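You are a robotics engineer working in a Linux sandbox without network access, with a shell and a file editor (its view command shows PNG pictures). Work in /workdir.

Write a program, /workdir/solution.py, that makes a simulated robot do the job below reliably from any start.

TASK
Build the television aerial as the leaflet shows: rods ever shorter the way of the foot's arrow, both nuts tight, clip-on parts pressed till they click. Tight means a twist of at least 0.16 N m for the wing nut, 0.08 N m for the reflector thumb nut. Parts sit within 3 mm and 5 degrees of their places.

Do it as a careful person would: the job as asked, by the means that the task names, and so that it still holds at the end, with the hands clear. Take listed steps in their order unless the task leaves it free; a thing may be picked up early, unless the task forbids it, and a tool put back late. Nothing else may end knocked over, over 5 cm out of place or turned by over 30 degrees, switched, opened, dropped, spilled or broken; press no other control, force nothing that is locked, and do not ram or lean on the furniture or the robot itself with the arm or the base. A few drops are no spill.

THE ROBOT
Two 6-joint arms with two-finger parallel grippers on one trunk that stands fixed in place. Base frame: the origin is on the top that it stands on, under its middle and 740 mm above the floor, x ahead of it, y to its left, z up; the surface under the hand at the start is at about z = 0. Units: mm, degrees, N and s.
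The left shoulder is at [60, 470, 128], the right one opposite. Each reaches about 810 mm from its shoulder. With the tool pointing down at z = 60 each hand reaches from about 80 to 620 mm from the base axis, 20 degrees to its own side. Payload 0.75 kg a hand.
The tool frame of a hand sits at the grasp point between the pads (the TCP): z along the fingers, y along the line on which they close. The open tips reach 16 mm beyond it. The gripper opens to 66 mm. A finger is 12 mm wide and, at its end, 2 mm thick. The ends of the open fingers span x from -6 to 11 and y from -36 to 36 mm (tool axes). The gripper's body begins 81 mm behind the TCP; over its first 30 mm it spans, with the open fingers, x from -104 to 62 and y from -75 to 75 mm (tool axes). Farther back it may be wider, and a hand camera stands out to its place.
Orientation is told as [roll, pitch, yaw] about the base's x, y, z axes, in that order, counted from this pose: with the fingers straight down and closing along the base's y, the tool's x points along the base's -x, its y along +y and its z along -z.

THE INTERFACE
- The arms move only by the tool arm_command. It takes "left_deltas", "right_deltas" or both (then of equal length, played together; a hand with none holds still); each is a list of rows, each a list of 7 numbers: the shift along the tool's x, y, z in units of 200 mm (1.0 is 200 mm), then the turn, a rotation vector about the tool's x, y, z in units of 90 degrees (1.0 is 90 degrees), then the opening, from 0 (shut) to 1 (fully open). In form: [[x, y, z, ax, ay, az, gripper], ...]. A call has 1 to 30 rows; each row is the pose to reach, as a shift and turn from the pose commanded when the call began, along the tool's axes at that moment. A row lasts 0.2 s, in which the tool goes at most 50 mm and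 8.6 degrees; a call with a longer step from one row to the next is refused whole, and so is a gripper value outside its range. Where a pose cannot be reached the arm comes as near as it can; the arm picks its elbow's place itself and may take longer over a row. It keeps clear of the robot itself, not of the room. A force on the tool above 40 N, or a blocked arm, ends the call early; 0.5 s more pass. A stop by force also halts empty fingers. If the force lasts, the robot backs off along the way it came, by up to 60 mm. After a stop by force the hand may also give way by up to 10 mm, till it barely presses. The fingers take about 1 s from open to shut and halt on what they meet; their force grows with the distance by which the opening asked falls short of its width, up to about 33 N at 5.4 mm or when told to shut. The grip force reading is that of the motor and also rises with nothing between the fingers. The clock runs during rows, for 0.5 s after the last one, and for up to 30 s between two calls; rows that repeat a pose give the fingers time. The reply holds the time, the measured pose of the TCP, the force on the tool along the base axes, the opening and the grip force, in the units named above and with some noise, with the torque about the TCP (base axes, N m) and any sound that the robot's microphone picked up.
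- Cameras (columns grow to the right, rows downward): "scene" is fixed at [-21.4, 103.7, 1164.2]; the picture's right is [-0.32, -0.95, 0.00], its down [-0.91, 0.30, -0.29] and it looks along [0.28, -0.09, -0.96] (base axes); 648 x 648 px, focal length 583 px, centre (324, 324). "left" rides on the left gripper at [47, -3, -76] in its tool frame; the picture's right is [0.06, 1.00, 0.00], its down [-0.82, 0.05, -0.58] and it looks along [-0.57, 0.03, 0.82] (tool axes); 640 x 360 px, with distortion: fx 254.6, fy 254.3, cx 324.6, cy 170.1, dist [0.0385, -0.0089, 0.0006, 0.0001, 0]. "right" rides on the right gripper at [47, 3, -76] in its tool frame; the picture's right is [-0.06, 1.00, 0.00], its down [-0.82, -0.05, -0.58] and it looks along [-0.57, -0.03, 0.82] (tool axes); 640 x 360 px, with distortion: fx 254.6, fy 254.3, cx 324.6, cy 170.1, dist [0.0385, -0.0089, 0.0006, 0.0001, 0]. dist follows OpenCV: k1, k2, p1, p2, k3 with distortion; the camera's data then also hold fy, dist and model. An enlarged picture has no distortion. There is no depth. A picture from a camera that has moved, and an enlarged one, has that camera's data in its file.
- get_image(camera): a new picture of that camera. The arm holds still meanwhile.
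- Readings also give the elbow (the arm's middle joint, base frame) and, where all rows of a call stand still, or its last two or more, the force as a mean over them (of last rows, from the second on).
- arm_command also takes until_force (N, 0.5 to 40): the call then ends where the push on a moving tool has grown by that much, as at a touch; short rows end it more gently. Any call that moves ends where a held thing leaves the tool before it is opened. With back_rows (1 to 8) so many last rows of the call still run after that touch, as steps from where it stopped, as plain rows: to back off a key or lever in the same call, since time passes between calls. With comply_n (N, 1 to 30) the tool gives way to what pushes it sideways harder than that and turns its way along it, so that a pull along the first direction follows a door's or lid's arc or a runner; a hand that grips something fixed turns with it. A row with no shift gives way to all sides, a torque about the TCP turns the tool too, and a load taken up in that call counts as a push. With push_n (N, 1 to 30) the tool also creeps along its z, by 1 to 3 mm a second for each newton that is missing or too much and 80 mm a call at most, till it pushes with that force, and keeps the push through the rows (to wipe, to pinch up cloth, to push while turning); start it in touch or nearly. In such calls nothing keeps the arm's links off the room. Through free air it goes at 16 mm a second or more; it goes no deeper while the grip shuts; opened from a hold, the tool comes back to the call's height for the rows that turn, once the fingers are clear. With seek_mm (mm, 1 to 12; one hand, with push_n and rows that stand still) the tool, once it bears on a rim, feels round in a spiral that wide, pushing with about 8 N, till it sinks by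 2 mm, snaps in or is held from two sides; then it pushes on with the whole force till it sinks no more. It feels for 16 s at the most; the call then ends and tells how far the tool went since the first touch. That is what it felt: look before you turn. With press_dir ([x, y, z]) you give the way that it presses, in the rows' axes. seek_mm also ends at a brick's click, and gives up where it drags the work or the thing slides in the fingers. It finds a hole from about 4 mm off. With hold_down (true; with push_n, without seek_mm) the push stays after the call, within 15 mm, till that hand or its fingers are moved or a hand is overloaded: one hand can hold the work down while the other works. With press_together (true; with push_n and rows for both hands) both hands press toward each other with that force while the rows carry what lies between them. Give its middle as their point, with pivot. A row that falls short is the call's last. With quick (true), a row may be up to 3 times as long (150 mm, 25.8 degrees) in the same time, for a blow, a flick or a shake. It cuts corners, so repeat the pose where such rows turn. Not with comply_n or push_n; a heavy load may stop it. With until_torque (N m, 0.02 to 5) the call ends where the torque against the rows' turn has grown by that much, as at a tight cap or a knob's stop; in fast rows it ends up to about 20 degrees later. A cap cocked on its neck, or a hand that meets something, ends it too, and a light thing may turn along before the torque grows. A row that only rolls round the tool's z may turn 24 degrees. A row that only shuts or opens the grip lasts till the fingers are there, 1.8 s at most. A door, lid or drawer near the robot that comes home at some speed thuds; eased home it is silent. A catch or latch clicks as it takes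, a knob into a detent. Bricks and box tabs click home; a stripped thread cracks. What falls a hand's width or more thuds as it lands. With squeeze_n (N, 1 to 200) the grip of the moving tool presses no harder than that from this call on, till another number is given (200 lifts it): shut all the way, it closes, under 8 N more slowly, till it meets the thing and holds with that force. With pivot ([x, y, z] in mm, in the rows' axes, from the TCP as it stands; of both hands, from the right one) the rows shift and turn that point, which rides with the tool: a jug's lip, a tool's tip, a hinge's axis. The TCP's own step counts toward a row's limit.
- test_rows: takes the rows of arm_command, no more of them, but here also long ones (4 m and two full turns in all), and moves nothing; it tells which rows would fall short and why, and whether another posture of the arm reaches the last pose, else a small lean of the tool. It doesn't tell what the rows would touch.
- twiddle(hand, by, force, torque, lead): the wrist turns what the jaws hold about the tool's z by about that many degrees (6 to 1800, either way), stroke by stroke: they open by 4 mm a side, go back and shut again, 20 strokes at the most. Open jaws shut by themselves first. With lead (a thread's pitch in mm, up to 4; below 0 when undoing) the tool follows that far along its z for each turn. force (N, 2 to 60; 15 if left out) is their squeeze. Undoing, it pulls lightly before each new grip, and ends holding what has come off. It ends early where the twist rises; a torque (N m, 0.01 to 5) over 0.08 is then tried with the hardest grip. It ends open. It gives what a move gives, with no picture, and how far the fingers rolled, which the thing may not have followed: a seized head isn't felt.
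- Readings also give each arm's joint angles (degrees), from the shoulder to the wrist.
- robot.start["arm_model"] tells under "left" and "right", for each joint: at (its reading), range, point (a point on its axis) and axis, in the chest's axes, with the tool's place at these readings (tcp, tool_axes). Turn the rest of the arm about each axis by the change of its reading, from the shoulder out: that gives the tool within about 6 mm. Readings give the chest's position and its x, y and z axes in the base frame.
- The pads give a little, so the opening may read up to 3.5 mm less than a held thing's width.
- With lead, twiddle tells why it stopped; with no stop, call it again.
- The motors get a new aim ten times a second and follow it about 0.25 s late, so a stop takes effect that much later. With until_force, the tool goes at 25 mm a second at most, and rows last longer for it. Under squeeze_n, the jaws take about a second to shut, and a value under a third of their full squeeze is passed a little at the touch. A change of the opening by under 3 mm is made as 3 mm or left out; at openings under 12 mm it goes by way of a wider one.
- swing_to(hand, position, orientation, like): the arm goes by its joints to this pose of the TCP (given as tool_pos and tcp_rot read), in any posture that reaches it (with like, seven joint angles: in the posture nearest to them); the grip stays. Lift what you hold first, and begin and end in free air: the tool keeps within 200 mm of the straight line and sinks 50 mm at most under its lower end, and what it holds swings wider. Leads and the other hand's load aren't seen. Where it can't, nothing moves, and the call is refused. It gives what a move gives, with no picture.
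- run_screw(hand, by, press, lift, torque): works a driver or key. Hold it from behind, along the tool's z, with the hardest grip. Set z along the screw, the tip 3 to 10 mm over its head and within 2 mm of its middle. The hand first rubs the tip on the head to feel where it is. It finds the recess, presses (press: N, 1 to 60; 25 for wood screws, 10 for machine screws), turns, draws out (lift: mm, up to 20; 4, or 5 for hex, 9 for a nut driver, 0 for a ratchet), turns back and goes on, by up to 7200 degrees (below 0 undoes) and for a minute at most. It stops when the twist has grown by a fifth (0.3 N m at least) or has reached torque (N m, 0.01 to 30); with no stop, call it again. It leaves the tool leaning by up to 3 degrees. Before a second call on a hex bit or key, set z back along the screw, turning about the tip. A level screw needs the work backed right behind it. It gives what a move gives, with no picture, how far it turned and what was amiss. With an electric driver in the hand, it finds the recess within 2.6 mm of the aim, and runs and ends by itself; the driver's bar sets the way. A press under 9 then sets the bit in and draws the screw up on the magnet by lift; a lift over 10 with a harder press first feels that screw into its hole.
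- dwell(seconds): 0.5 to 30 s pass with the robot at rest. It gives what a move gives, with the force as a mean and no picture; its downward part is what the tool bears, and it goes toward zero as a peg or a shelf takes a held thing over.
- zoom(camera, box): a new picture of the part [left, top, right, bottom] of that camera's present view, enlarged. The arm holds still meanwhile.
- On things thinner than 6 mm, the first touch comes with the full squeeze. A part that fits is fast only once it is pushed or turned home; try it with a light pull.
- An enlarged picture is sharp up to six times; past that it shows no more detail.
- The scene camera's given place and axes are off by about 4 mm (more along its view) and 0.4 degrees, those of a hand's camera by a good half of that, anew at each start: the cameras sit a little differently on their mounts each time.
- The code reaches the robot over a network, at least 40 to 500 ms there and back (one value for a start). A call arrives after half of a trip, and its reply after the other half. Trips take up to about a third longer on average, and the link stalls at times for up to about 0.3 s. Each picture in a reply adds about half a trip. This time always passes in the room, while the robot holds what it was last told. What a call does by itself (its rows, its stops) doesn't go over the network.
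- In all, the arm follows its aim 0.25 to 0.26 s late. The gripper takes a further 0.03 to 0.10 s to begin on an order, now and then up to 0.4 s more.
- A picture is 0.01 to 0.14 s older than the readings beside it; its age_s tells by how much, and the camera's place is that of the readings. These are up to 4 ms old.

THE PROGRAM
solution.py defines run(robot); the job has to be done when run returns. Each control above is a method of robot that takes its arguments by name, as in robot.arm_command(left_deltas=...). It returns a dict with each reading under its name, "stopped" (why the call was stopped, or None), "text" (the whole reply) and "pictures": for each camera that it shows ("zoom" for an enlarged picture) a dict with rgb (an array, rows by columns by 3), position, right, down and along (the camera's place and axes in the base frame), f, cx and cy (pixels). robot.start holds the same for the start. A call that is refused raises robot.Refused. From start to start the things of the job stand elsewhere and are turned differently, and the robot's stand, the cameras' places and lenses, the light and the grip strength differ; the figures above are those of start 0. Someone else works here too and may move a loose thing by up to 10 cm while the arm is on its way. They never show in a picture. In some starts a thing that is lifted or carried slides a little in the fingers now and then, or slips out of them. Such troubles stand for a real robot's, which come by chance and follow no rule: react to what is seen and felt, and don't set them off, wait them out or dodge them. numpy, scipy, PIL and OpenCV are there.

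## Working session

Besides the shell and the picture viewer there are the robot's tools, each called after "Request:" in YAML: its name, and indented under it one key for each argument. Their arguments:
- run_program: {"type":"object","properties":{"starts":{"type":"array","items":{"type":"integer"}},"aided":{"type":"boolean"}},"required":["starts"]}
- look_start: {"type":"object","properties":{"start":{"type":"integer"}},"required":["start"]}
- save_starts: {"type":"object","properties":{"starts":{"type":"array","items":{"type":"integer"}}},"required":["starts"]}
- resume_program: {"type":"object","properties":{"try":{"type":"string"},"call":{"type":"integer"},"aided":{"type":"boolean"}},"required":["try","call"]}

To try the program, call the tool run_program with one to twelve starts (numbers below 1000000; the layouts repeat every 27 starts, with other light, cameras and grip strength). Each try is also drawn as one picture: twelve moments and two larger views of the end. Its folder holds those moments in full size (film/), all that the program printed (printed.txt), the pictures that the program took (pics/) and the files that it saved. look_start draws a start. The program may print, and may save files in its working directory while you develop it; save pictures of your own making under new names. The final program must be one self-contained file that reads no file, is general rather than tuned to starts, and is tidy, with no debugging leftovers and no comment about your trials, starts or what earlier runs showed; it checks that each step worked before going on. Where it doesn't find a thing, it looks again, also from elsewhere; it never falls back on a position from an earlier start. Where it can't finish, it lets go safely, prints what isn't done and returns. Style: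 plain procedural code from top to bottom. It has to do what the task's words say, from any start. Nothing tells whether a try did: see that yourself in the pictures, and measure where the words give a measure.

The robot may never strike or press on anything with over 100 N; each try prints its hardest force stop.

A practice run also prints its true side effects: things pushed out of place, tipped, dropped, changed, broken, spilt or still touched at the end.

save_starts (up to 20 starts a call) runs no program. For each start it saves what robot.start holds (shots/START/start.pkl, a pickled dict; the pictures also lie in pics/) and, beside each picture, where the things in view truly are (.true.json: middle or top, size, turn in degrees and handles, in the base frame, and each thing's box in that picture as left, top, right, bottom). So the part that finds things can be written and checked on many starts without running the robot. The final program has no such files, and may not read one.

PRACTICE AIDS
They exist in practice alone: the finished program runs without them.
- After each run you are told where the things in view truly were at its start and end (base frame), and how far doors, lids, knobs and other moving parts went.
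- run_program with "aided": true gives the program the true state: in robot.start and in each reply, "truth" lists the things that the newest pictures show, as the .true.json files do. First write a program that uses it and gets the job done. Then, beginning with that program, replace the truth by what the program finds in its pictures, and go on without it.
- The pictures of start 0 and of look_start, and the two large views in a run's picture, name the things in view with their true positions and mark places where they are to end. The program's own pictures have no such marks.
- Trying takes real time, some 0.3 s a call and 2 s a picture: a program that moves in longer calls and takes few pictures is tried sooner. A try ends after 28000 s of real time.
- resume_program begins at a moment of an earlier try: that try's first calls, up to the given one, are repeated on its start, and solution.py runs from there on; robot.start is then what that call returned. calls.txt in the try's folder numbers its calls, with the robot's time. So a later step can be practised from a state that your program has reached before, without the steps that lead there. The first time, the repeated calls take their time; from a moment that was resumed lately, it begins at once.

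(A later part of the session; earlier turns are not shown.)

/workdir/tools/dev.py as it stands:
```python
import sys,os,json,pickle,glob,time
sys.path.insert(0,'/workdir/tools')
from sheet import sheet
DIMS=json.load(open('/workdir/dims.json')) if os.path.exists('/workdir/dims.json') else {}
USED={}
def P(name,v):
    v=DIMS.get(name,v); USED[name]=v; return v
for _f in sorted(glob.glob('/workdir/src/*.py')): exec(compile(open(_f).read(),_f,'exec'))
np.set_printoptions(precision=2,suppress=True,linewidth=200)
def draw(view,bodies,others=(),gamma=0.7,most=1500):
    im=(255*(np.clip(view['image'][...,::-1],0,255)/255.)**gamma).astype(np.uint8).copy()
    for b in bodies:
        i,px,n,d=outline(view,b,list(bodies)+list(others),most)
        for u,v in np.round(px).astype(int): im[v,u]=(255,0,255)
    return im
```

```bash
cd /workdir && cat src/88_handle.py src/89_fasten.py src/90_job.py
```

```text
# ---------------------------------------------------------------- taking, putting down and fitting

def pad_point(hand):
    return apply(ARM[hand]["T"], PAD)


def grips(hand):
    """Whether the fingers are as far apart as the part is wide."""
    return -4.5 < ARM[hand]["width"] - ARM[hand]["hold"]["width"] < 3


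def check_grip(hand):
    if not grips(hand):
        raise Trouble(f"the {ARM[hand]['held']} is not in the fingers")


def pick_up(name, stop):
    hold, body, opening = stop["hold"], WORLD[name], stop["opening"]
    hand, before = hold["hand"], body["T"]
    arm, above = ARM[hand], drawn_back(before @ hold["T"])
    wide = FULL_WIDTH if hand_fits(hand, above, FULL_WIDTH, standing() + fixtures(), 8) else opening
    set_fingers(hand, min(wide, arm["opening"]))
    travel(hand, above)
    set_fingers(hand, wide)
    body.pop("seat", None)
    observe(part_views(hand_camera(hand), body), name, search=4)
    if body["matched"] < 0.55 or gap(before, body["T"])[0] > 10:
        body["T"] = before
        raise Trouble(f"the {name} does not lie as it did")
    body["T"] = like_before(name, body["T"], before)
    set_fingers(hand, opening)
    arm.update(taken=dict(stop, T=body["T"]), hold=hold, among=opening)
    tool = body["T"] @ hold["T"]
    settle(hand, tool @ pose(-16 * EZ), (2.0, 1.5, 4.0))
    if np.abs(settle(hand, tool, (1.5, 1.5, 1.1), free=False)).max() > 2.8:
        raise Trouble(f"the fingers do not get to the {name}")
    set_fingers(hand, 0, squeeze_n=SOFT.get(name, 200))
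    arm.update(held=name, grip=inv(hold["T"]))
    body.pop("group", None)
    check_grip(hand)
    move(hand, shifted(tool, stop["out"]), 4.0)
    check_grip(hand)
    camera = hand_camera(hand)
    observe([hand_view(camera, pad_point(hand), size) for size in (60, 220)], search=3)


def farthest_move(hand, shift, pace):
    """Shifts the hand by as much of this as it can reach."""
    ends = [shifted(ARM[hand]["T"], share * shift) for share in np.linspace(1, 0, 9)]
    move(hand, next((T for T in ends if joint_room(joints_for(hand, T)) > -2), ends[-1]), pace)


def let_go(hand, opening):
    """Opens the fingers and draws the hand back along them."""
    arm = ARM[hand]
    arm["held"] = None
    set_fingers(hand, opening, squeeze_n=200)
    arm["among"] = None
    ends = [arm["T"] @ pose(-back * EZ) for back in (45, 35, 28)]
    end = next((T for T in ends if hand_fits(hand, T, opening, standing() + fixtures(), 4)), drawn_back(arm["T"]))
    farthest_move(hand, end[:3, 3] - arm["T"][:3, 3], 5.0)


def put_down(hand, stop):
    arm, name = ARM[hand], ARM[hand]["held"]
    tool = stop["T"] @ stop["hold"]["T"]
    tool = shifted(tool, EZ * (lowest(body_at(stop["T"], SHAPES[name])) - lowest(body_at(tool @ arm["grip"], SHAPES[name]))))
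    travel(hand, shifted(tool, stop["out"]))
    check_grip(hand)
    move(hand, shifted(tool, -1.5 * EZ), 2.5, free=False)
    WORLD[name]["T"] = stop["T"]
    let_go(hand, stop["opening"])


def fetch(name, fitting, waiting=()):
    """Takes the part, by way of the bench if need be, till it can be brought where it is to go. Gives the stop there.

    Parts that are in its way are put aside first; the waiting ones are those that it is itself in the way of."""
    for _ in range(9):
        locate(name)
        blocking = in_the_way(name, waiting) if len(waiting) < 3 else []
        if blocking:
            put_aside(blocking[0], (*waiting, name))
            continue
        leg = plan(name, fitting)
        if leg is None:
            raise Trouble(f"there is no way to take the {name}")
        SHUNNED[name] += [leg["index"] - leg["index"] % len(LEANS) + (leg["index"] + k) % len(LEANS) for k in (-1, 0, 1)]
        pick_up(name, leg["from"])
        if leg["last"]:
            return leg["to"]
        put_down(leg["to"]["hold"]["hand"], leg["to"])
        del SHUNNED[name][-3:]
    raise Trouble(f"the {name} does not come to lie as it should")


def put_aside(name, waiting=()):
    stop = fetch(name, False, waiting)
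    put_down(stop["hold"]["hand"], stop)
    del SHUNNED[name][-3:]
    locate(name)


def empty_hand(hand):
    """After trouble: puts back what is still held, and takes the fingers out from among things."""
    arm, name = ARM[hand], ARM[hand]["held"]
    if name and grips(hand) and not posture_is_free(hand, arm["q"], 4):
        farthest_move(hand, 35 * EZ, 4.0)
    if name and grips(hand):
        put_down(hand, arm["taken"])
    elif name or arm["among"]:
        let_go(hand, max(arm["among"], arm["width"] + 4))
        if name:
            WORLD[name]["T"] = laid_down(WORLD[name]["T"], SHAPES[name], middle(WORLD[name]) + EZ)


def over_place(hand, turn, height):
    """The tool's pose that has the held part so high over its place."""
    arm = ARM[hand]
    return place_of(arm["held"], turn) @ pose(height * EZ) @ inv(arm["grip"])


def offset(name, turn):
    """Where the part is, as seen from its place."""
    return inv(place_of(name, turn)) @ WORLD[name]["T"]


def beside_place(hand, turn):
    """A pose of the tool a little over and beside the place, from which its camera sees where the part is to go."""
    arm, name = ARM[hand], ARM[hand]["held"]
    parent, _, _, entry = STEPS[name]
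    aim, points = apply(place_of(name), entry * EZ), apply(WORLD[parent]["T"], SHAPES[parent]["probes"])
    points = points[np.argsort(np.linalg.norm(points - aim, axis=1))[:120:2]]
    over, obstacles, options = over_place(hand, turn, entry + 14), standing() + fixtures(), []
    for mm, angle in [(0, 0), *itertools.product((14, 26), range(0, 360, 45))]:
        T = shifted(over, mm * rot(EZ, angle) @ EX)
        load = [body_at(T @ arm["grip"], SHAPES[name])]
        if hand_fits(hand, T, arm["width"], obstacles, 7, 9) and clearance(load, obstacles, 7) >= 7:
            options.append((seen_share(hand, T, arm["width"], points, load + [WORLD[n] for n in FITTED]) - mm / 250, T))
    return max(options, key=lambda option: option[0], default=(0, over))[1]


def take_aim(hand, turn):
    """Measures with both cameras how the held part stands to its place, and brings it over that."""
    name = ARM[hand]["held"]
    entry = STEPS[name][3]
    for _ in range(3):
        before = ARM[hand]["grip"]
        observe(close_views((apply(place_of(name), entry * EZ) + apply(WORLD[name]["T"], (entry - 14) * EZ)) / 2), search=5)
        if WORLD[name]["matched"] > 0.6 and max(gap(before, ARM[hand]["grip"])) < 2.5:
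            break
    else:
        raise Trouble(f"the {name} is not to be made out in the fingers")
    settle(hand, over_place(hand, turn, entry + 9), (1.5, 1.5, 4))
    check_grip(hand)


def bring_to_place(hand, turn):
    name = ARM[hand]["held"]
    parent, _, _, entry = STEPS[name]
    travel(hand, beside_place(hand, turn))
    check_grip(hand)
    seated = over_place(hand, turn, 0)
    coming = finger_bodies(seated, FULL_WIDTH) + [body_at(seated, PALM), body_at(place_of(name, turn), SHAPES[name])]
    station(OTHER[hand], apply(place_of(name), entry * EZ), [WORLD[name], WORLD[parent]], coming)


def lower_into_place(hand, turn, enough):
    """Lowers the part gently till it is no more than so high over its place, lifting it a little where it catches."""
    name, caught, aside = ARM[hand]["held"], 0, np.zeros(3)
    height = entry = STEPS[name][3]
    take_aim(hand, turn)
    while caught < 16:
        move(hand, shifted(over_place(hand, turn, max(height - 7, enough - 6)), aside), 1.5, free=False)
        check_grip(hand)
        if not enough <= offset(name, turn)[2, 3] <= height - 2.5:
            observe(close_views(apply(place_of(name), entry * EZ)), search=3)
        reached = offset(name, turn)[2, 3]
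        if reached < enough:
            return
        if reached > height - 2.5:
            caught += 1
            aside = 0.1 * caught * rot(EZ, 137.5 * caught) @ EX
            if caught % 4 == 0 and reached > entry - 4:
                move(hand, over_place(hand, turn, entry + 14), 4.0)
                move(hand, beside_place(hand, turn), 4.0)
                take_aim(hand, turn)
            else:
                move(hand, shifted(over_place(hand, turn, reached + 4), aside), 3.0)
        height = min(reached, height)
    raise Trouble(f"the {name} does not go into its place")


# ---------------------------------------------------------------- pressing home and screwing down

CLICKING = ("mast", "dipole", "lid", "cap", *RODS)
NUTS = {"wing nut": 0.8, "thumb nut": 0.7}   # the pitch of each one's thread
# For turning a nut or pushing on a part: how high over its place the fingertips start, and how far apart they are.
TOUCHES = {"wing nut": (3.5, 46), "thumb nut": (6.5, 23), "mast": (101, 24), "boom": (4, 56), "dipole": (12, 4),
           "lid": (8, 26), "cap": (23, 4), **{colour: (18, 4) for colour in RODS}}


def bearing(hand, newtons):
    """What to add to the joints' command so that the fingertips bear straight down with that force."""
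    poses = pose_for(hand, ARM[hand]["q"] + np.vstack([np.zeros(6), np.eye(6)]))
    heights = poses[:, 2] @ np.r_[PAD, 1]
    return newtons * (heights[0] - heights[1:]) * np.degrees(np.degrees(0.001)) / STIFFNESS


def clicks_due(name):
    """How many clicks are still to come in this step: its part's own, and one for each part that has popped off."""
    return (name in CLICKING) + RIG["heard"].count("pop") - RIG["heard"].count("snap")


def press(hand, name):
    """Bears down ever harder till there is a click, and eases off to a light touch, lest the part be pulled off again."""
    arm, due = ARM[hand], clicks_due(name)
    touching = command_for(hand, arm["q"], np.tanh(30 * bearing(hand, 1)))
    for newtons in range(6, 31, 4):
        if clicks_due(name) >= due > 0:
            play(hand, [touching + bearing(hand, newtons + rise) for rise in (-2, 0, 0)])
    arm["goal"] = arm["q"]
    play(hand, list(np.linspace(arm["sent"], touching, 4)[1:]))


def swivelled(hand, q, degrees, point):
    """The posture with the hand rolled clockwise, in which the wrist keeps a point of the tool where it is at q."""
    rolled = q + np.eye(6)[5] * SIDE[hand] * degrees
    at = pose_for(hand, np.vstack([q, rolled, rolled + np.eye(6)[3:5]]))[:, :3] @ np.r_[point, 1]
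    rolled[3:5] += np.linalg.lstsq((at[2:] - at[1]).T, at[0] - at[1])[0]
    return rolled


def swivel(hand, degrees, point):
    """Rolls the hand about a point between its pads; shoulder and elbow stay as they are."""
    arm = ARM[hand]
    postures = [swivelled(hand, arm["goal"], angle, point) for angle in np.linspace(0, degrees, int(abs(degrees) / 16) + 2)[1:]]
    ahead, arm["goal"] = arm["sent"] - arm["goal"], postures[-1]
    play(hand, [q + ahead for q in postures], quick=True)


def touching_poses(name, stroke):
    """Hands and poses of the tool over a fitted part's place from which it can roll through the stroke, the best first."""
    height, opening = TOUCHES[name]
    place, obstacles, any_way = place_of(name), standing(name) + fixtures(), name in ROUND or opening < 10
    wings = np.degrees(rotvec(inv(place) @ WORLD[name]["T"])[2]) if name in NUTS else 90
    yaws = range(0, 360, 15) if any_way else wings + np.array([0, 180, -12, 12, 168, 192])
    leans = [(0, 0), *itertools.product(range(4, 25 if any_way else 9, 4), range(0, 360, 30))]
    holds = np.array([pose(height * EZ, rot(rot(EZ, azimuth) @ EX, lean) @ rot(EZ, yaw) @ FINGERS_DOWN) @ pose(-PAD)
                      for lean, azimuth in leans for yaw in yaws])
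    rolls = pose(PAD) @ joint_turn(2, np.linspace(0, stroke, 7)) @ pose(-PAD)
    strokes = holds[:, None] @ rolls
    slant = np.degrees(np.arccos(-holds[:, 2, 2])) + 100 * np.abs(strokes[:, :, 2, 1]).max(1)
    options = []
    for hand in HANDS:
        qs = joints_for(hand, place @ strokes)
        room = np.minimum(joint_room(qs).min(1), joint_room(joints_for(hand, drawn_back(place @ holds))))
        for i in np.flatnonzero((room > 0.5) & (np.abs(qs[:, -1, 5] - qs[:, 0, 5]) < stroke + 30)):
            options.append((slant[i] + np.maximum(12 - room[i], 0) + np.linalg.norm(pad_point(hand) - place[:3, 3]) / 15, hand, i))
    for _, hand, i in sorted(options):
        if all(hand_fits(hand, place @ T, opening, obstacles, 1.0, 3) for T in strokes[i, [0, 6, 3, 1, 5, 2, 4]]):
            yield hand, holds[i]


def reach_part(name, stroke):
    """Brings a hand's fingertips round a nut or over a part, while the other hand watches. Gives that hand, or None."""
    height, opening = TOUCHES[name]
    for hand, hold in itertools.islice(touching_poses(name, stroke), 8):
        set_fingers(hand, min(max(opening, 23), ARM[hand]["opening"]))
        if try_travel(hand, drawn_back(place_of(name) @ hold), 100):
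            aim, tool = apply(place_of(name), height * EZ), place_of(name) @ hold
            set_fingers(hand, max(opening, 23))
            ARM[hand]["among"] = opening
            coming = finger_bodies(tool, FULL_WIDTH) + [body_at(tool, TURNING_PALM)]
            station(OTHER[hand], aim, [WORLD[name], WORLD[STEPS[name][0]]], coming)
            observe(close_views(aim), search=4)
            set_fingers(hand, opening)
            settle(hand, place_of(name) @ hold, (2, 2, 1.5) if name in NUTS else (1.3, 1.3, 3))
            return hand
    return None


def seat_height(name):
    return WORLD[name]["seat"][2, 3] - STEPS[name][1][2]


def turn_nut(name, degrees, stroke, pace, squeeze, firm):
    """Turns a nut stroke by stroke, by so many degrees or till the twist is firm in two grips running.

    Gives the twist in N m that it has borne twice at the end."""
    hand, point, angle, twists = reach_part(name, stroke), PAD - 4 * EZ, 0, [0, 0]
    if hand is None:
        raise Trouble(f"no hand can turn the {name}")
    arm, body, opening = ARM[hand], WORLD[name], TOUCHES[name][1]
    while degrees > 0 and min(twists[-2:]) < firm:
        if angle == stroke or twists[-1] >= firm:
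            set_fingers(hand, opening, squeeze_n=200)
        if angle == stroke:
            swivel(hand, -stroke, point)
            angle = 0
        if arm["opening"] > 0:
            if np.abs(settle(hand, pose_for(hand, arm["goal"]), (2.5, 2.5, 1.7))).max() > 2.8:
                break
            set_fingers(hand, 0, squeeze_n=squeeze)
        if not 8 < arm["width"] < 19:
            break
        step = min(pace if twists[-1] < firm else 12, stroke - angle)
        swivel(hand, step, point)
        angle, degrees = angle + step, degrees - step
        twists.append(-arm["torque"] @ arm["T"][:3, 2])
        height = max(seat_height(name) - NUTS[name] * step / 360, 0)
        body["seat"] = pose(STEPS[name][1] + height * EZ, body["seat"][:3, :3] @ rot(EZ, -step))
    let_go(hand, opening)
    return sorted(twists[-6:])[-2]


def best_start(name, views, starts, mm, degrees):
    """Fits a part that is on the aerial from each of these poses on, and gives the one that the views bear out best."""
    body, results = WORLD[name], []
    for start in starts:
        body["T"] = start
        fit(views, [body], [body], [tie(None, body, mm, degrees)], WORLD.values(), rounds=(10, 6, 4), most=120)
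        results.append((body["matched"] * min(body["seen"] / 60, 1), body["T"]))
    return max(results, key=lambda result: result[0])[1]


def measure_seat(name, astray):
    """Measures how a part that has been put on stands to its place; one that may be astray is sought further round it."""
    body, parent = WORLD[name], WORLD[STEPS[name][0]]
    views = close_views(apply(place_of(name), STEPS[name][3] * EZ))
    body["T"] = parent["T"] @ body["seat"]
    observe(views, name, search=4)
    seated, yaws = parent["T"] @ pose(STEPS[name][1], body["seat"][:3, :3]), range(0, 180, 15) if name == "wing nut" else [0]
    starts = [seated @ pose(height * EZ, rot(EZ, yaw)) for yaw in yaws for height in (0, 2.5, 5)]
    body["T"] = best_start(name, views, starts, 1.2, (2, 2, 8))
    if astray and body["matched"] < 0.7:
        dice, tilt = np.random.default_rng(0), min(12, 400 / body["shape"]["radius"])
        starts = [body["T"]] + [seated @ pose(dice.uniform(0, STEPS[name][3] + 2) * EZ) @ small_pose(
            dice.normal(size=6) * [3, 3, 0, tilt, tilt, 60 if name == "wing nut" else tilt]) for _ in range(60)]
        body["T"] = best_start(name, views, starts, 6, 15)
    body["seat"] = inv(parent["T"]) @ body["T"]
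    observe(views, name)
    body["seat"] = inv(parent["T"]) @ body["T"]
    return inv(place_of(name)) @ like_before(name, body["T"], place_of(name))


def check_seat(name, highest):
    """Gives how high a part sits over its place. If that is too high, or it is askew or gone, it counts as loose again."""
    body, seat = WORLD[name], WORLD[name]["seat"]
    for second_look in (False, True):
        if second_look:
            body["seat"] = seat
            take_stock()
            for hand in HANDS:
                station(hand, apply(place_of(name), STEPS[name][3] * EZ), [body, WORLD[STEPS[name][0]]])
        error = measure_seat(name, second_look)
        askew = np.degrees(np.linalg.norm(rotvec(error)[:2 if STEPS[name][2] < 180 else 3]))
        if body["matched"] > 0.55 and np.hypot(*error[:2, 3]) < 2.4 and error[2, 3] < highest and askew < 4 + 50 / body["shape"]["radius"]:
            return error[2, 3]
    FITTED.remove(name)
    if body["matched"] <= 0.55:
        WORLD[name] = body_at(laid_down(body["T"], body["shape"], middle(body) + EZ), body["shape"])
    raise Trouble(f"the {name} does not sit in its place")


def tighten(name):
    """The thumb nut is run down in long, light strokes that lean past the reflector, and then made tight in short ones."""
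    entry, height = STEPS[name][3], seat_height(name)
    if name == "wing nut":
        tight = turn_nut(name, 3600, 180, 45, 200, 0.36) > 0.3
    else:
        if height > 0.7:
            turn_nut(name, 360 * (height + 0.3) / NUTS[name], 80, 80, 12, np.inf)
            height = check_seat(name, entry + 1)
        tight = height < 1.0 and turn_nut(name, 600, 24, 12, 200, 0.2) > 0.14
    if check_seat(name, entry + 1) > 1.0 or not tight:
        raise Trouble(f"the {name} is not tight")


def press_home(name):
    """While a click is due, pushes from above on the step's part, and then on those that may have popped off."""
    for part in [name, name] + FITTED[-2::-1] * ("pop" in RIG["heard"]):
        if clicks_due(name) > 0 and part in TOUCHES and part not in NUTS and (hand := reach_part(part, 0)):
            move(hand, shifted(pose_for(hand, ARM[hand]["goal"]), -8 * EZ), 1.5, free=False)
            press(hand, name)
            let_go(hand, TOUCHES[part][1])
            set_fingers(hand, max(TOUCHES[part][1], 23))
    if name in CLICKING and RIG["heard"].rfind("snap") <= RIG["heard"].rfind("pop"):
        FITTED.remove(name)
        raise Trouble(f"the {name} does not click")


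def fit_part(name):
    stop = fetch(name, True)
    hand, entry = stop["hold"]["hand"], STEPS[name][3]
    turn = round(np.degrees(rotvec(inv(place_of(name)) @ stop["T"])[2]) / 30) * 30
    bring_to_place(hand, turn)
    lower_into_place(hand, turn, entry - 0.75 if name in NUTS else 4.0)
    if name in CLICKING and name not in SOFT:
        press(hand, name)
    height = offset(name, turn)[2, 3] if name in NUTS else 0
    FITTED.append(name)
    WORLD[name].update(seat=pose(STEPS[name][1] + height * EZ, rot(EZ, turn if name in ("boom", "wing nut") else 0)), group="aerial")
    let_go(hand, stop["opening"])
    check_seat(name, entry + 1 if name in NUTS else 4.0 if name in CLICKING else 2.0)


# ---------------------------------------------------------------- the job

SETBACKS = (Trouble, ArithmeticError, LookupError, ValueError)


def attempt(what, step, *arguments):
    """Tells whether the step has worked; if not, prints why."""
    try:
        step(*arguments)
    except (*SETBACKS, RIG["robot"].Refused) as trouble:
        print(f"{what}: {trouble}")
        return False
    return True


def set_down_here(hand):
    """The last resort: lowers what is held till it stands on something, and lets go."""
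    arm = ARM[hand]
    if arm["held"]:
        body = WORLD[arm["held"]]
        things = standing() + fixtures()
        drops = np.arange(0, lowest(body), 2.0)
        drop = next((mm for mm in drops if clearance([body_at(shifted(body["T"], -mm * EZ), body["shape"])], things, 1) < 1), lowest(body))
        attempt("setting down", farthest_move, hand, -drop * EZ, 3.0)
        let_go(hand, arm["width"] + 10)


def empty_hands():
    for hand in HANDS:
        if not any(attempt("putting back", empty_hand, hand) for _ in range(3)):
            attempt("letting go", set_down_here, hand)


def do_step(name, tries):
    if tries:
        take_stock()
    else:
        RIG["heard"] = ""
    if name not in FITTED:
        for other in shut_in_by(name) if tries < 3 else ():
            put_aside(other)
        fit_part(name)
    if name in NUTS:
        tighten(name)
    press_home(name)


def build():
    """Goes through the leaflet's steps, each till it has worked. Gives the parts that are not done."""
    to_do = list(STEPS)
    while to_do:
        for tries in range(8):
            if attempt(to_do[0], do_step, to_do[0], tries):
                break
            empty_hands()
        else:
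            break
        to_do.pop(0)
    return to_do


def prepare():
    survey()
    for name in missing():
        if name not in WORLD:
            search(name)
    WORLD["foot"]["group"] = "aerial"


def run(robot):
    connect(robot)
    to_do = build() if attempt("survey", prepare) else list(STEPS)
    for hand in HANDS:
        attempt("going to rest", rest, hand)
    print("Not done: " + ", ".join(to_do) if to_do else "The aerial is built.")
```

```bash
cd /workdir && cat exp/harness.py exp/x1.py && cat tools/lg.sh tools/replay.py tools/t_.py && ls runs | tail -14
```

```text
# ================= development harness (not part of the final program)
import pickle, time, traceback, os, json, sys, functools
np.set_printoptions(precision=2, suppress=True, linewidth=200)
DEV = {"n": 0, "pic": 0}
LOG = open("log.txt", "w", buffering=1)
def log(*a): print(f"[{DEV['n']}]", *a, file=LOG)
class Proxy:
    def __init__(s, robot): s.r = robot; s.start = robot.start; s.Refused = robot.Refused
    def __getattr__(s, name):
        def call(**k):
            DEV["n"] += 1
            r = getattr(s.r, name)(**k)
            if name not in ("zoom", "get_image"):
                extra = {a: b for a, b in r.items() if not a.startswith(("left_", "right_", "chest", "left joints", "right joints", "every")) and a not in ("text", "pictures", "clock", "truth") and b}
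                if extra: log("   !", name, str(extra)[:90 if name == "test_rows" else 600])
                DEV["text"] = r["text"]
            return r
        return call
def checkpoint(label):
    world = {k: {a: b for a, b in v.items() if a != "shape"} for k, v in WORLD.items()}
    pickle.dump(dict(n=DEV["n"], world=world, arm=ARM, scene=SCENE, light=LIGHT, rejected=REJECTED, fitted=FITTED, heard=RIG['heard']), open(f"ck_{label}.pkl".replace(" ", "_"), "wb"))
    log("checkpoint", label)
def restore(path, robot):
    d = pickle.load(open(path, "rb")); RIG["robot"] = robot
    WORLD.clear(); WORLD.update({k: dict(v, shape=SHAPES[k]) for k, v in d["world"].items()})
    for h in HANDS: ARM[h].clear(); ARM[h].update({"among": None, "hold": None, **d["arm"][h]})
    SCENE.update(d["scene"]); LIGHT.update(d["light"]); REJECTED[:] = d["rejected"]; FITTED[:] = d["fitted"]; DEV["n"] = d["n"]; RIG["heard"] = d.get("heard", "")
def drawn(view, bodies):
    im = (255 * (np.clip(view["image"][..., ::-1], 0, 255) / 255.) ** 0.7).astype(np.uint8).copy()
    for b in bodies:
        if shows(view, b):
            for u, v in np.round(outline(view, b, list(WORLD.values()), 1200)[1]).astype(int): im[v, u] = (255, 0, 255)
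    return im
def brief(v):
    if isinstance(v, np.ndarray) and v.shape == (4, 4): return f"T{v[:3,3].round(1)}"
    if isinstance(v, dict) and "last" in v: return f"leg({brief(v['from'])} -> {brief(v['to'])} last {v['last']})"
    if isinstance(v, dict) and "opening" in v:
        T = v["T"] @ v["hold"]["T"]
        return f"{v['hold']['hand']} w{v['hold']['width']}/{v['opening']:.0f} at {v['T'][:3,3].round()} lean {np.degrees(np.arccos(-T[2,2])):.0f} up {v['T'][2,2]:.1f} out {v['out'][2]:.0f} q{joint_room(joints_for(v['hold']['hand'], T)):.0f}"
    if isinstance(v, dict): return "{..}"
    if isinstance(v, (list, tuple)) and len(v) and isinstance(v[0], (dict, np.ndarray)): return f"[{len(v)}]"
    return str(np.round(v, 2) if isinstance(v, (float, np.ndarray)) else v)
def traced(name):
    f = globals()[name]
    def g(*a, **k):
        log(">", name, *map(brief, a), *(f"{x}={brief(y)}" for x, y in k.items()))
        try: r = f(*a, **k)
        except Trouble as e: log("<", name, "TROUBLE", e); raise
        if r is not None: log("<", name, brief(r))
        return r
    globals()[name] = g
_observe = observe
def observe(views, loose=None, search=0.0):
    for b in WORLD.values(): b["seen"] = 0
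    old = {k: b["T"] for k, b in WORLD.items()}; tools = {h: ARM[h]["T"] for h in HANDS}; grips = {h: ARM[h].get("grip") for h in HANDS}
    _observe(views, loose, search)
    hands = sorted({v["camera"]["hand"] for v in views})
    log("  observe", " ".join(f"{h} d{ARM[h]['T'][:3,3]-tools[h][:3,3]}/{gap(tools[h],ARM[h]['T'])[1]:.1f}" for h in hands),
        " ".join(f"{k}:{b['matched']:.2f}x{b['seen']}" for k, b in WORLD.items() if b["seen"]),
        f"moved {middle(WORLD[loose])-apply(old[loose],SHAPES[loose]['centre'])}/{gap(old[loose],WORLD[loose]['T'])[1]:.1f}" if loose else "")
    for h in hands:
        if ARM[h]["held"]:
            n = ARM[h]["held"]; e = ARM[h]["grip"] @ ARM[h]["hold"]["T"]
            log("     grip", apply(e, PAD) - PAD, np.degrees(rotvec(e)), "width", ARM[h]["width"])
    ims = [cv2.resize(drawn(v, WORLD.values()), (640, 358)) for v in views][:4]
    ims += [ims[0] * 0] * (len(ims) % 2)
    cv2.imwrite(f"o{DEV['n']:04d}.jpg", np.vstack([np.hstack(ims[i:i + 2]) for i in range(0, len(ims), 2)]))
_settle = settle
def settle(hand, T, within, free=True):
    n = DEV["n"]; r = _settle(hand, T, within, free)
    if DEV["n"] > n: log("  settle", DEV["n"] - n, "calls, miss", r, f"{gap(T, ARM[hand]['T'])[1]:.1f} bias", ARM[hand]["bias"], "F", ARM[hand]["force"])
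    return r
_recognise = recognise
def recognise(views, name, *a, **k):
    r = _recognise(views, name, *a, **k)
    if r and k.get("also"): log("  recognise", name, {x: round(float(r[x]), 2) for x in ("score", "edges", "colour", "shown", "seen")}, "off", np.round(gap(r["T"], k["also"][0]), 1))
    return r
_offset = offset
def offset(name, turn):
    r = _offset(name, turn); log("  offset", name, r[:3, 3], np.degrees(rotvec(r))); return r
def finish():
    checkpoint("end")
    log("cpu", round(time.process_time())); print("calls", DEV["n"], "cpu", round(time.process_time()))
for _n in "inspect search plan pick_up put_down put_aside take_stock let_go lower_into_place press turn_nut reach_part do_step explored_route".split(): traced(_n)
_travel_to_any = travel_to_any
def travel_to_any(hand, poses):
    r = _travel_to_any(hand, poses)
    if not r: log("  NOWHERE", sys._getframe(1).f_code.co_name, hand)
    return r
_measure_seat = measure_seat
def measure_seat(name, astray):
    r = _measure_seat(name, astray); log("  SEAT", name, astray, r[:3, 3], np.degrees(rotvec(r)), f"{WORLD[name]['matched']:.2f}"); return r
_follow_aerial = follow_aerial
def follow_aerial(view):
    T = WORLD["foot"]["T"]; _follow_aerial(view); log("  AERIAL moved", np.round(gap(T, WORLD["foot"]["T"]), 1), f"{WORLD['foot']['matched']:.2f}")
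_play = play
def play(hand, commands, **options):
    _play(hand, commands, **options)
    who = sys._getframe(1).f_code.co_name; a = ARM[hand]
    if who == "press": log("    press F", a["force"], "z", pad_point(hand).round(1), "w", a["width"])
    if who == "swivel" and a["opening"] == 0: DEV.setdefault("tw", []).append(f"{-a['torque'] @ a['T'][:3, 2]:.2f}"); DEV["w"] = a["width"]
    if who == "swivel" and a["opening"] > 0 and len(DEV.get("tw", [])) > 17: log("    twist", *DEV.pop("tw"), "pad", pad_point(hand).round(1), DEV["w"])
_let_go = let_go
def let_go(hand, opening):
    if DEV.get("tw"): log("    twist", *DEV.pop("tw"), "pad", pad_point(hand).round(1))
    _let_go(hand, opening)
def attempt(what, step, *arguments):
    try:
        step(*arguments)
    except Exception as trouble:
        log("FAILED", what, trouble); print(f"[{DEV['n']}] {what}: {trouble}")
        if not isinstance(trouble, Trouble): traceback.print_exc(limit=-2); traceback.print_exc(file=LOG)
        DEV["fails"] = DEV.get("fails", 0) + 1; checkpoint(f"fail{DEV['fails']}")
        if DEV["fails"] > DEV.get("most", 9): raise KeyboardInterrupt
        return False
    if step in (do_step, prepare) and not (what == 'survey' and len(FITTED) > 1): checkpoint(what); DEV.setdefault("done", []).append(what)
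    if what == DEV.get("last"): raise KeyboardInterrupt
    return True
_run = run
def run(robot):
    global connect, prepare, do_step
    if os.path.exists("/workdir/resume.txt"):
        connect = lambda robot: restore(open("/workdir/resume.txt").read().strip(), robot)
        prepare = lambda: None
        step = do_step
        do_step = lambda name, tries: None if name in FITTED and not (name in NUTS and name == FITTED[-1] and (tries or DEV.get("retighten"))) else step(name, tries)
    try: _run(Proxy(robot))
    except KeyboardInterrupt: print("given up after", FITTED[-1])
    finish()
DEV["most"] = 8
#!/bin/bash
# lg.sh run from [to]: compact log
awk -v a=${2:-0} -v b=${3:-999999} '{ if (match($0,/^\[[0-9]+\]/)) n=substr($0,2,RLENGTH-2)+0; if (n>=a && n<=b) print }' /workdir/runs/$1/log.txt | grep -v "${X:-test_rows}" | grep -v "! [a-z_]* {.stops so far" | sed -E 's/(board|leaflet|tray):[0-9.x]+ //g; s/ +/ /g' | cut -c1-${W:-170}
from dev import *
def load_ck(path):
    d = pickle.load(open(path, "rb"))
    WORLD.clear(); WORLD.update({k: dict(v, shape=SHAPES[k]) for k, v in d["world"].items()})
    for h in HANDS: ARM[h].clear(); ARM[h].update(d["arm"][h])
    SCENE.update(d["scene"]); LIGHT.update(d["light"]); REJECTED[:] = d["rejected"]; FITTED[:] = d["fitted"]
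def load_pic(f):
    j=json.load(open(f[:-4]+'.json')); j['rgb']=cv2.imread(f)[...,::-1]; return j
COL={'mast':(0,255,255),'foot':(0,255,0),'boom':(255,0,255)}
def big(view,box,k,bodies=None,gamma=0.55):
    x0,y0,x1,y1=box
    im=(255*(np.clip(view['image'][y0:y1,x0:x1,::-1],0,255)/255.)**gamma).astype(np.uint8)
    im=cv2.resize(im,None,fx=k,fy=k,interpolation=cv2.INTER_CUBIC)
    for n,b in WORLD.items():
        if bodies is not None and n not in bodies or not shows(view,b): continue
        for u,v in outline(view,b,list(WORLD.values()),3000)[1]:
            cv2.circle(im,(int((u-x0+.5)*k),int((v-y0+.5)*k)),1,COL.get(n,(0,0,255)),-1)
    return im

def pic_of(run,call):
    """the picture taken by this call"""
    zs=[int(l.split()[0]) for l in open(f'/workdir/runs/{run}/calls.txt') if l.split()[-1] in('zoom','get_image')]
    fs=sorted((f for f in glob.glob(f'/workdir/runs/{run}/pics/*.png') if not os.path.basename(f).startswith('000_')),key=lambda f:int(os.path.basename(f).split('_')[0]))
    assert len(zs)==len(fs),(len(zs),len(fs))
    return load_pic(fs[zs.index(call)])
from replay import *
run='041_start9'
load_ck(f'/workdir/runs/{run}/ck_red.pkl')
start=pickle.load(open('/workdir/shots/9/start.pkl','rb'))
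pics={}
for hand,calls in (('left',(1059,1060)),('right',(1061,1062))):
    a=ARM[hand]
    T0=tool_pose(start[hand+'_tool_pos'],start[hand+'_tcp_rot']); m0=inv(T0)@camera_pose(start['pictures'][hand])
    pics[hand]=[pic_of(run,c) for c in calls]
    a['q']=posture(hand,camera_pose(pics[hand][0])@inv(m0)); a['trim']=np.eye(4); a['width']=66 if hand=='left' else 13.3; update_pose(hand)
a=ARM['right']
hold=max((h for h in holds_of('orange')[:72]),key=lambda h:(a['T']@inv(h['T']))[2,2])
e=pose(PAD)@small_pose(np.array([1.32,-0.28,-0.85,0.77,0.72,0.1]))@pose(-PAD)
a.update(held='orange',hold=hold,grip=e@inv(hold['T'])); WORLD['orange'].pop('group',None); update_pose('right')
views=[]
for hand in HANDS:
    cam=hand_camera(hand)
    views+=[dict(make_view(p,cam),blind=blind_spots(cam)) for p in pics[hand]]
_bs=best_shift
def best_shift_(v,p,n,r):
    s=_bs(v,p,n,r); print('shift',[v is w for w in views].index(True),len(p),round(r),s); return s
import dev; dev.best_shift=best_shift_
_sp=solve_poses
def sp(m,t,f,b):
    r=_sp(m,t,f,b); R=inv(WORLD['foot']['T'])@WORLD['boom']['T']; print(b,R[:3,3],np.degrees(rotvec(R)),WORLD['foot']['T'][:3,3]); return r
dev.solve_poses=sp
print({n:b.get('group') for n,b in WORLD.items()})
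observe(views,search=5)
print({n:round(b['matched'],2) for n,b in WORLD.items()})
ims=[cv2.resize(draw(v,list(WORLD.values())),(640,358)) for v in views]
cv2.imwrite('/tmp/a.jpg',np.vstack([np.hstack(ims[:2]),np.hstack(ims[2:])]))
039_start0
040_start0
041_start1
041_start10
041_start11
041_start12
041_start13
041_start15
041_start3
041_start4
041_start5
041_start6
041_start8
041_start9
```

```bash
cd /workdir && for s in 1 3 4 5 6 8 9 10 11 12 13 15; do echo "== $s"; grep -v "^  " runs/041_start$s/printed.txt | cut -c1-170 | head -24; done
```

```text
== 1
[207] clamp: the clamp does not lie as it did
The aerial is built.
calls 1372 cpu 232
== 3
[863] thumb nut: the thumb nut is not tight
[1356] red: there is no way to take the green
[1391] red: the white does not lie as it did
[1544] red: the red does not lie as it did
[1646] red: the red is not to be found
[1744] red: the red is not to be found
[1839] red: the red is not to be found
[1937] red: the red is not to be found
[2032] red: the red is not to be found
given up after cap
calls 2032 cpu 321
== 4
[1007] red: the red does not lie as it did
[1388] blue: the blue is not to be found
[1487] blue: the blue is not to be found
[1586] blue: the blue is not to be found
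[1684] blue: the blue is not to be found
[1782] blue: the blue is not to be found
[1880] blue: the blue is not to be found
[1978] blue: the blue is not to be found
[2076] blue: the blue is not to be found
given up after green
calls 2076 cpu 298
== 5
[1148] orange: there is no way to take the green
[1528] green: the green is not to be found
[1628] green: the green is not to be found
[1728] green: the green is not to be found
[1827] green: the green is not to be found
[1926] green: the green is not to be found
[2025] green: the green is not to be found
[2124] green: the green is not to be found
[2223] green: the green is not to be found
given up after yellow
calls 2223 cpu 321
== 6
[298] wing nut: there is no way to take the wing nut
[449] wing nut: there is no way to take the wing nut
[594] wing nut: there is no way to take the wing nut
[725] wing nut: there is no way to take the wing nut
[861] wing nut: there is no way to take the wing nut
[1018] wing nut: there is no way to take the wing nut
[1185] wing nut: there is no way to take the wing nut
[1348] wing nut: there is no way to take the wing nut
Not done: wing nut, reflector, thumb nut, dipole, balun, lid, cap, red, orange, yellow, green, blue, white
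calls 1350 cpu 146
== 8
[722] thumb nut: the fingers do not get to the thumb nut
[851] thumb nut: there is no way to take the thumb nut
[973] thumb nut: there is no way to take the thumb nut
[1095] thumb nut: there is no way to take the thumb nut
[1217] thumb nut: there is no way to take the thumb nut
[1339] thumb nut: there is no way to take the thumb nut
[1461] thumb nut: there is no way to take the thumb nut
[1583] thumb nut: there is no way to take the thumb nut
Not done: thumb nut, dipole, balun, lid, cap, red, orange, yellow, green, blue, white
calls 1585 cpu 161
== 9
[1109] orange: the orange does not sit in its place
[1216] orange: the orange is not to be found
[1314] orange: the orange is not to be found
[1412] orange: the orange is not to be found
[1510] orange: the orange is not to be found
[1608] orange: the orange is not to be found
[1708] orange: the orange is not to be found
[1806] orange: the orange is not to be found
Not done: orange, yellow, green, blue, white
calls 1811 cpu 255
== 10
[119] mast: the left arm was stopped: stopped in row 3 (left hand): the force on the tool passed its limit at 47 N (the readings are from after the stop); the commanded p
[566] wing nut: the wing nut is not tight
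[685] reflector: the reflector is not to be made out in the fingers
[1191] balun: the balun is not to be found
[1287] balun: the balun is not to be found
[1384] balun: the balun is not to be found
[1480] balun: the balun is not to be found
[1575] balun: the balun is not to be found
[1671] balun: the balun is not to be found
given up after dipole
calls 1671 cpu 215
== 11
[144] mast: the right arm was stopped: stopped in row 2 (right hand): the force on the tool passed its limit at 46 N (the readings are from after the stop); the commanded
[207] mast: the right arm was stopped: stopped in row 3 (right hand): the force on the tool passed its limit at 46 N (the readings are from after the stop); the commanded
[1510] orange: the orange does not lie as it did
[1567] orange: the right arm was stopped: stopped in row 3 (right hand): the force on the tool passed its limit at 42 N (the readings are from after the stop); the comman
[1655] orange: the orange does not sit in its place
[1837] orange: the orange is not to be found
[1929] orange: the orange is not to be found
[2179] orange: the orange is not to be found
[2355] orange: the orange is not to be found
given up after red
calls 2355 cpu 336
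== 12
[107] mast: the mast does not lie as it did
[235] mast: the fingers do not get to the mast
[282] mast: there is no way to take the mast
[443] boom: the left arm has no free way
[660] clamp: the clamp does not lie as it did
[857] wing nut: the wing nut does not lie as it did
[888] wing nut: the right arm was stopped: stopped in row 8 (right hand): the held thing left the tool; the commanded pose is now the measured one
[1168] reflector: the reflector is not to be made out in the fingers
[1744] balun: the balun is not to be made out in the fingers
given up after dipole
calls 1744 cpu 285
== 13
[406] wing nut: there is no way to take the wing nut
[611] wing nut: there is no way to take the wing nut
[806] wing nut: there is no way to take the wing nut
[1001] wing nut: there is no way to take the wing nut
[1211] wing nut: there is no way to take the wing nut
[1406] wing nut: there is no way to take the wing nut
[1616] wing nut: there is no way to take the wing nut
[1821] wing nut: there is no way to take the wing nut
Not done: wing nut, reflector, thumb nut, dipole, balun, lid, cap, red, orange, yellow, green, blue, white
calls 1823 cpu 162
== 15
[89] mast: the left arm was stopped: stopped in row 5 (left hand): the held thing left the tool; the commanded pose is now the measured one
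[237] mast: the dipole is not to be found
[803] thumb nut: the thumb nut does not sit in its place
[1315] thumb nut: the thumb nut is not tight
[1570] dipole: the dipole is not to be found
[1668] dipole: the dipole is not to be found
[1767] dipole: the dipole is not to be found
[1865] dipole: the dipole is not to be found
[1963] dipole: the dipole is not to be found
given up after thumb nut
calls 1963 cpu 325
```

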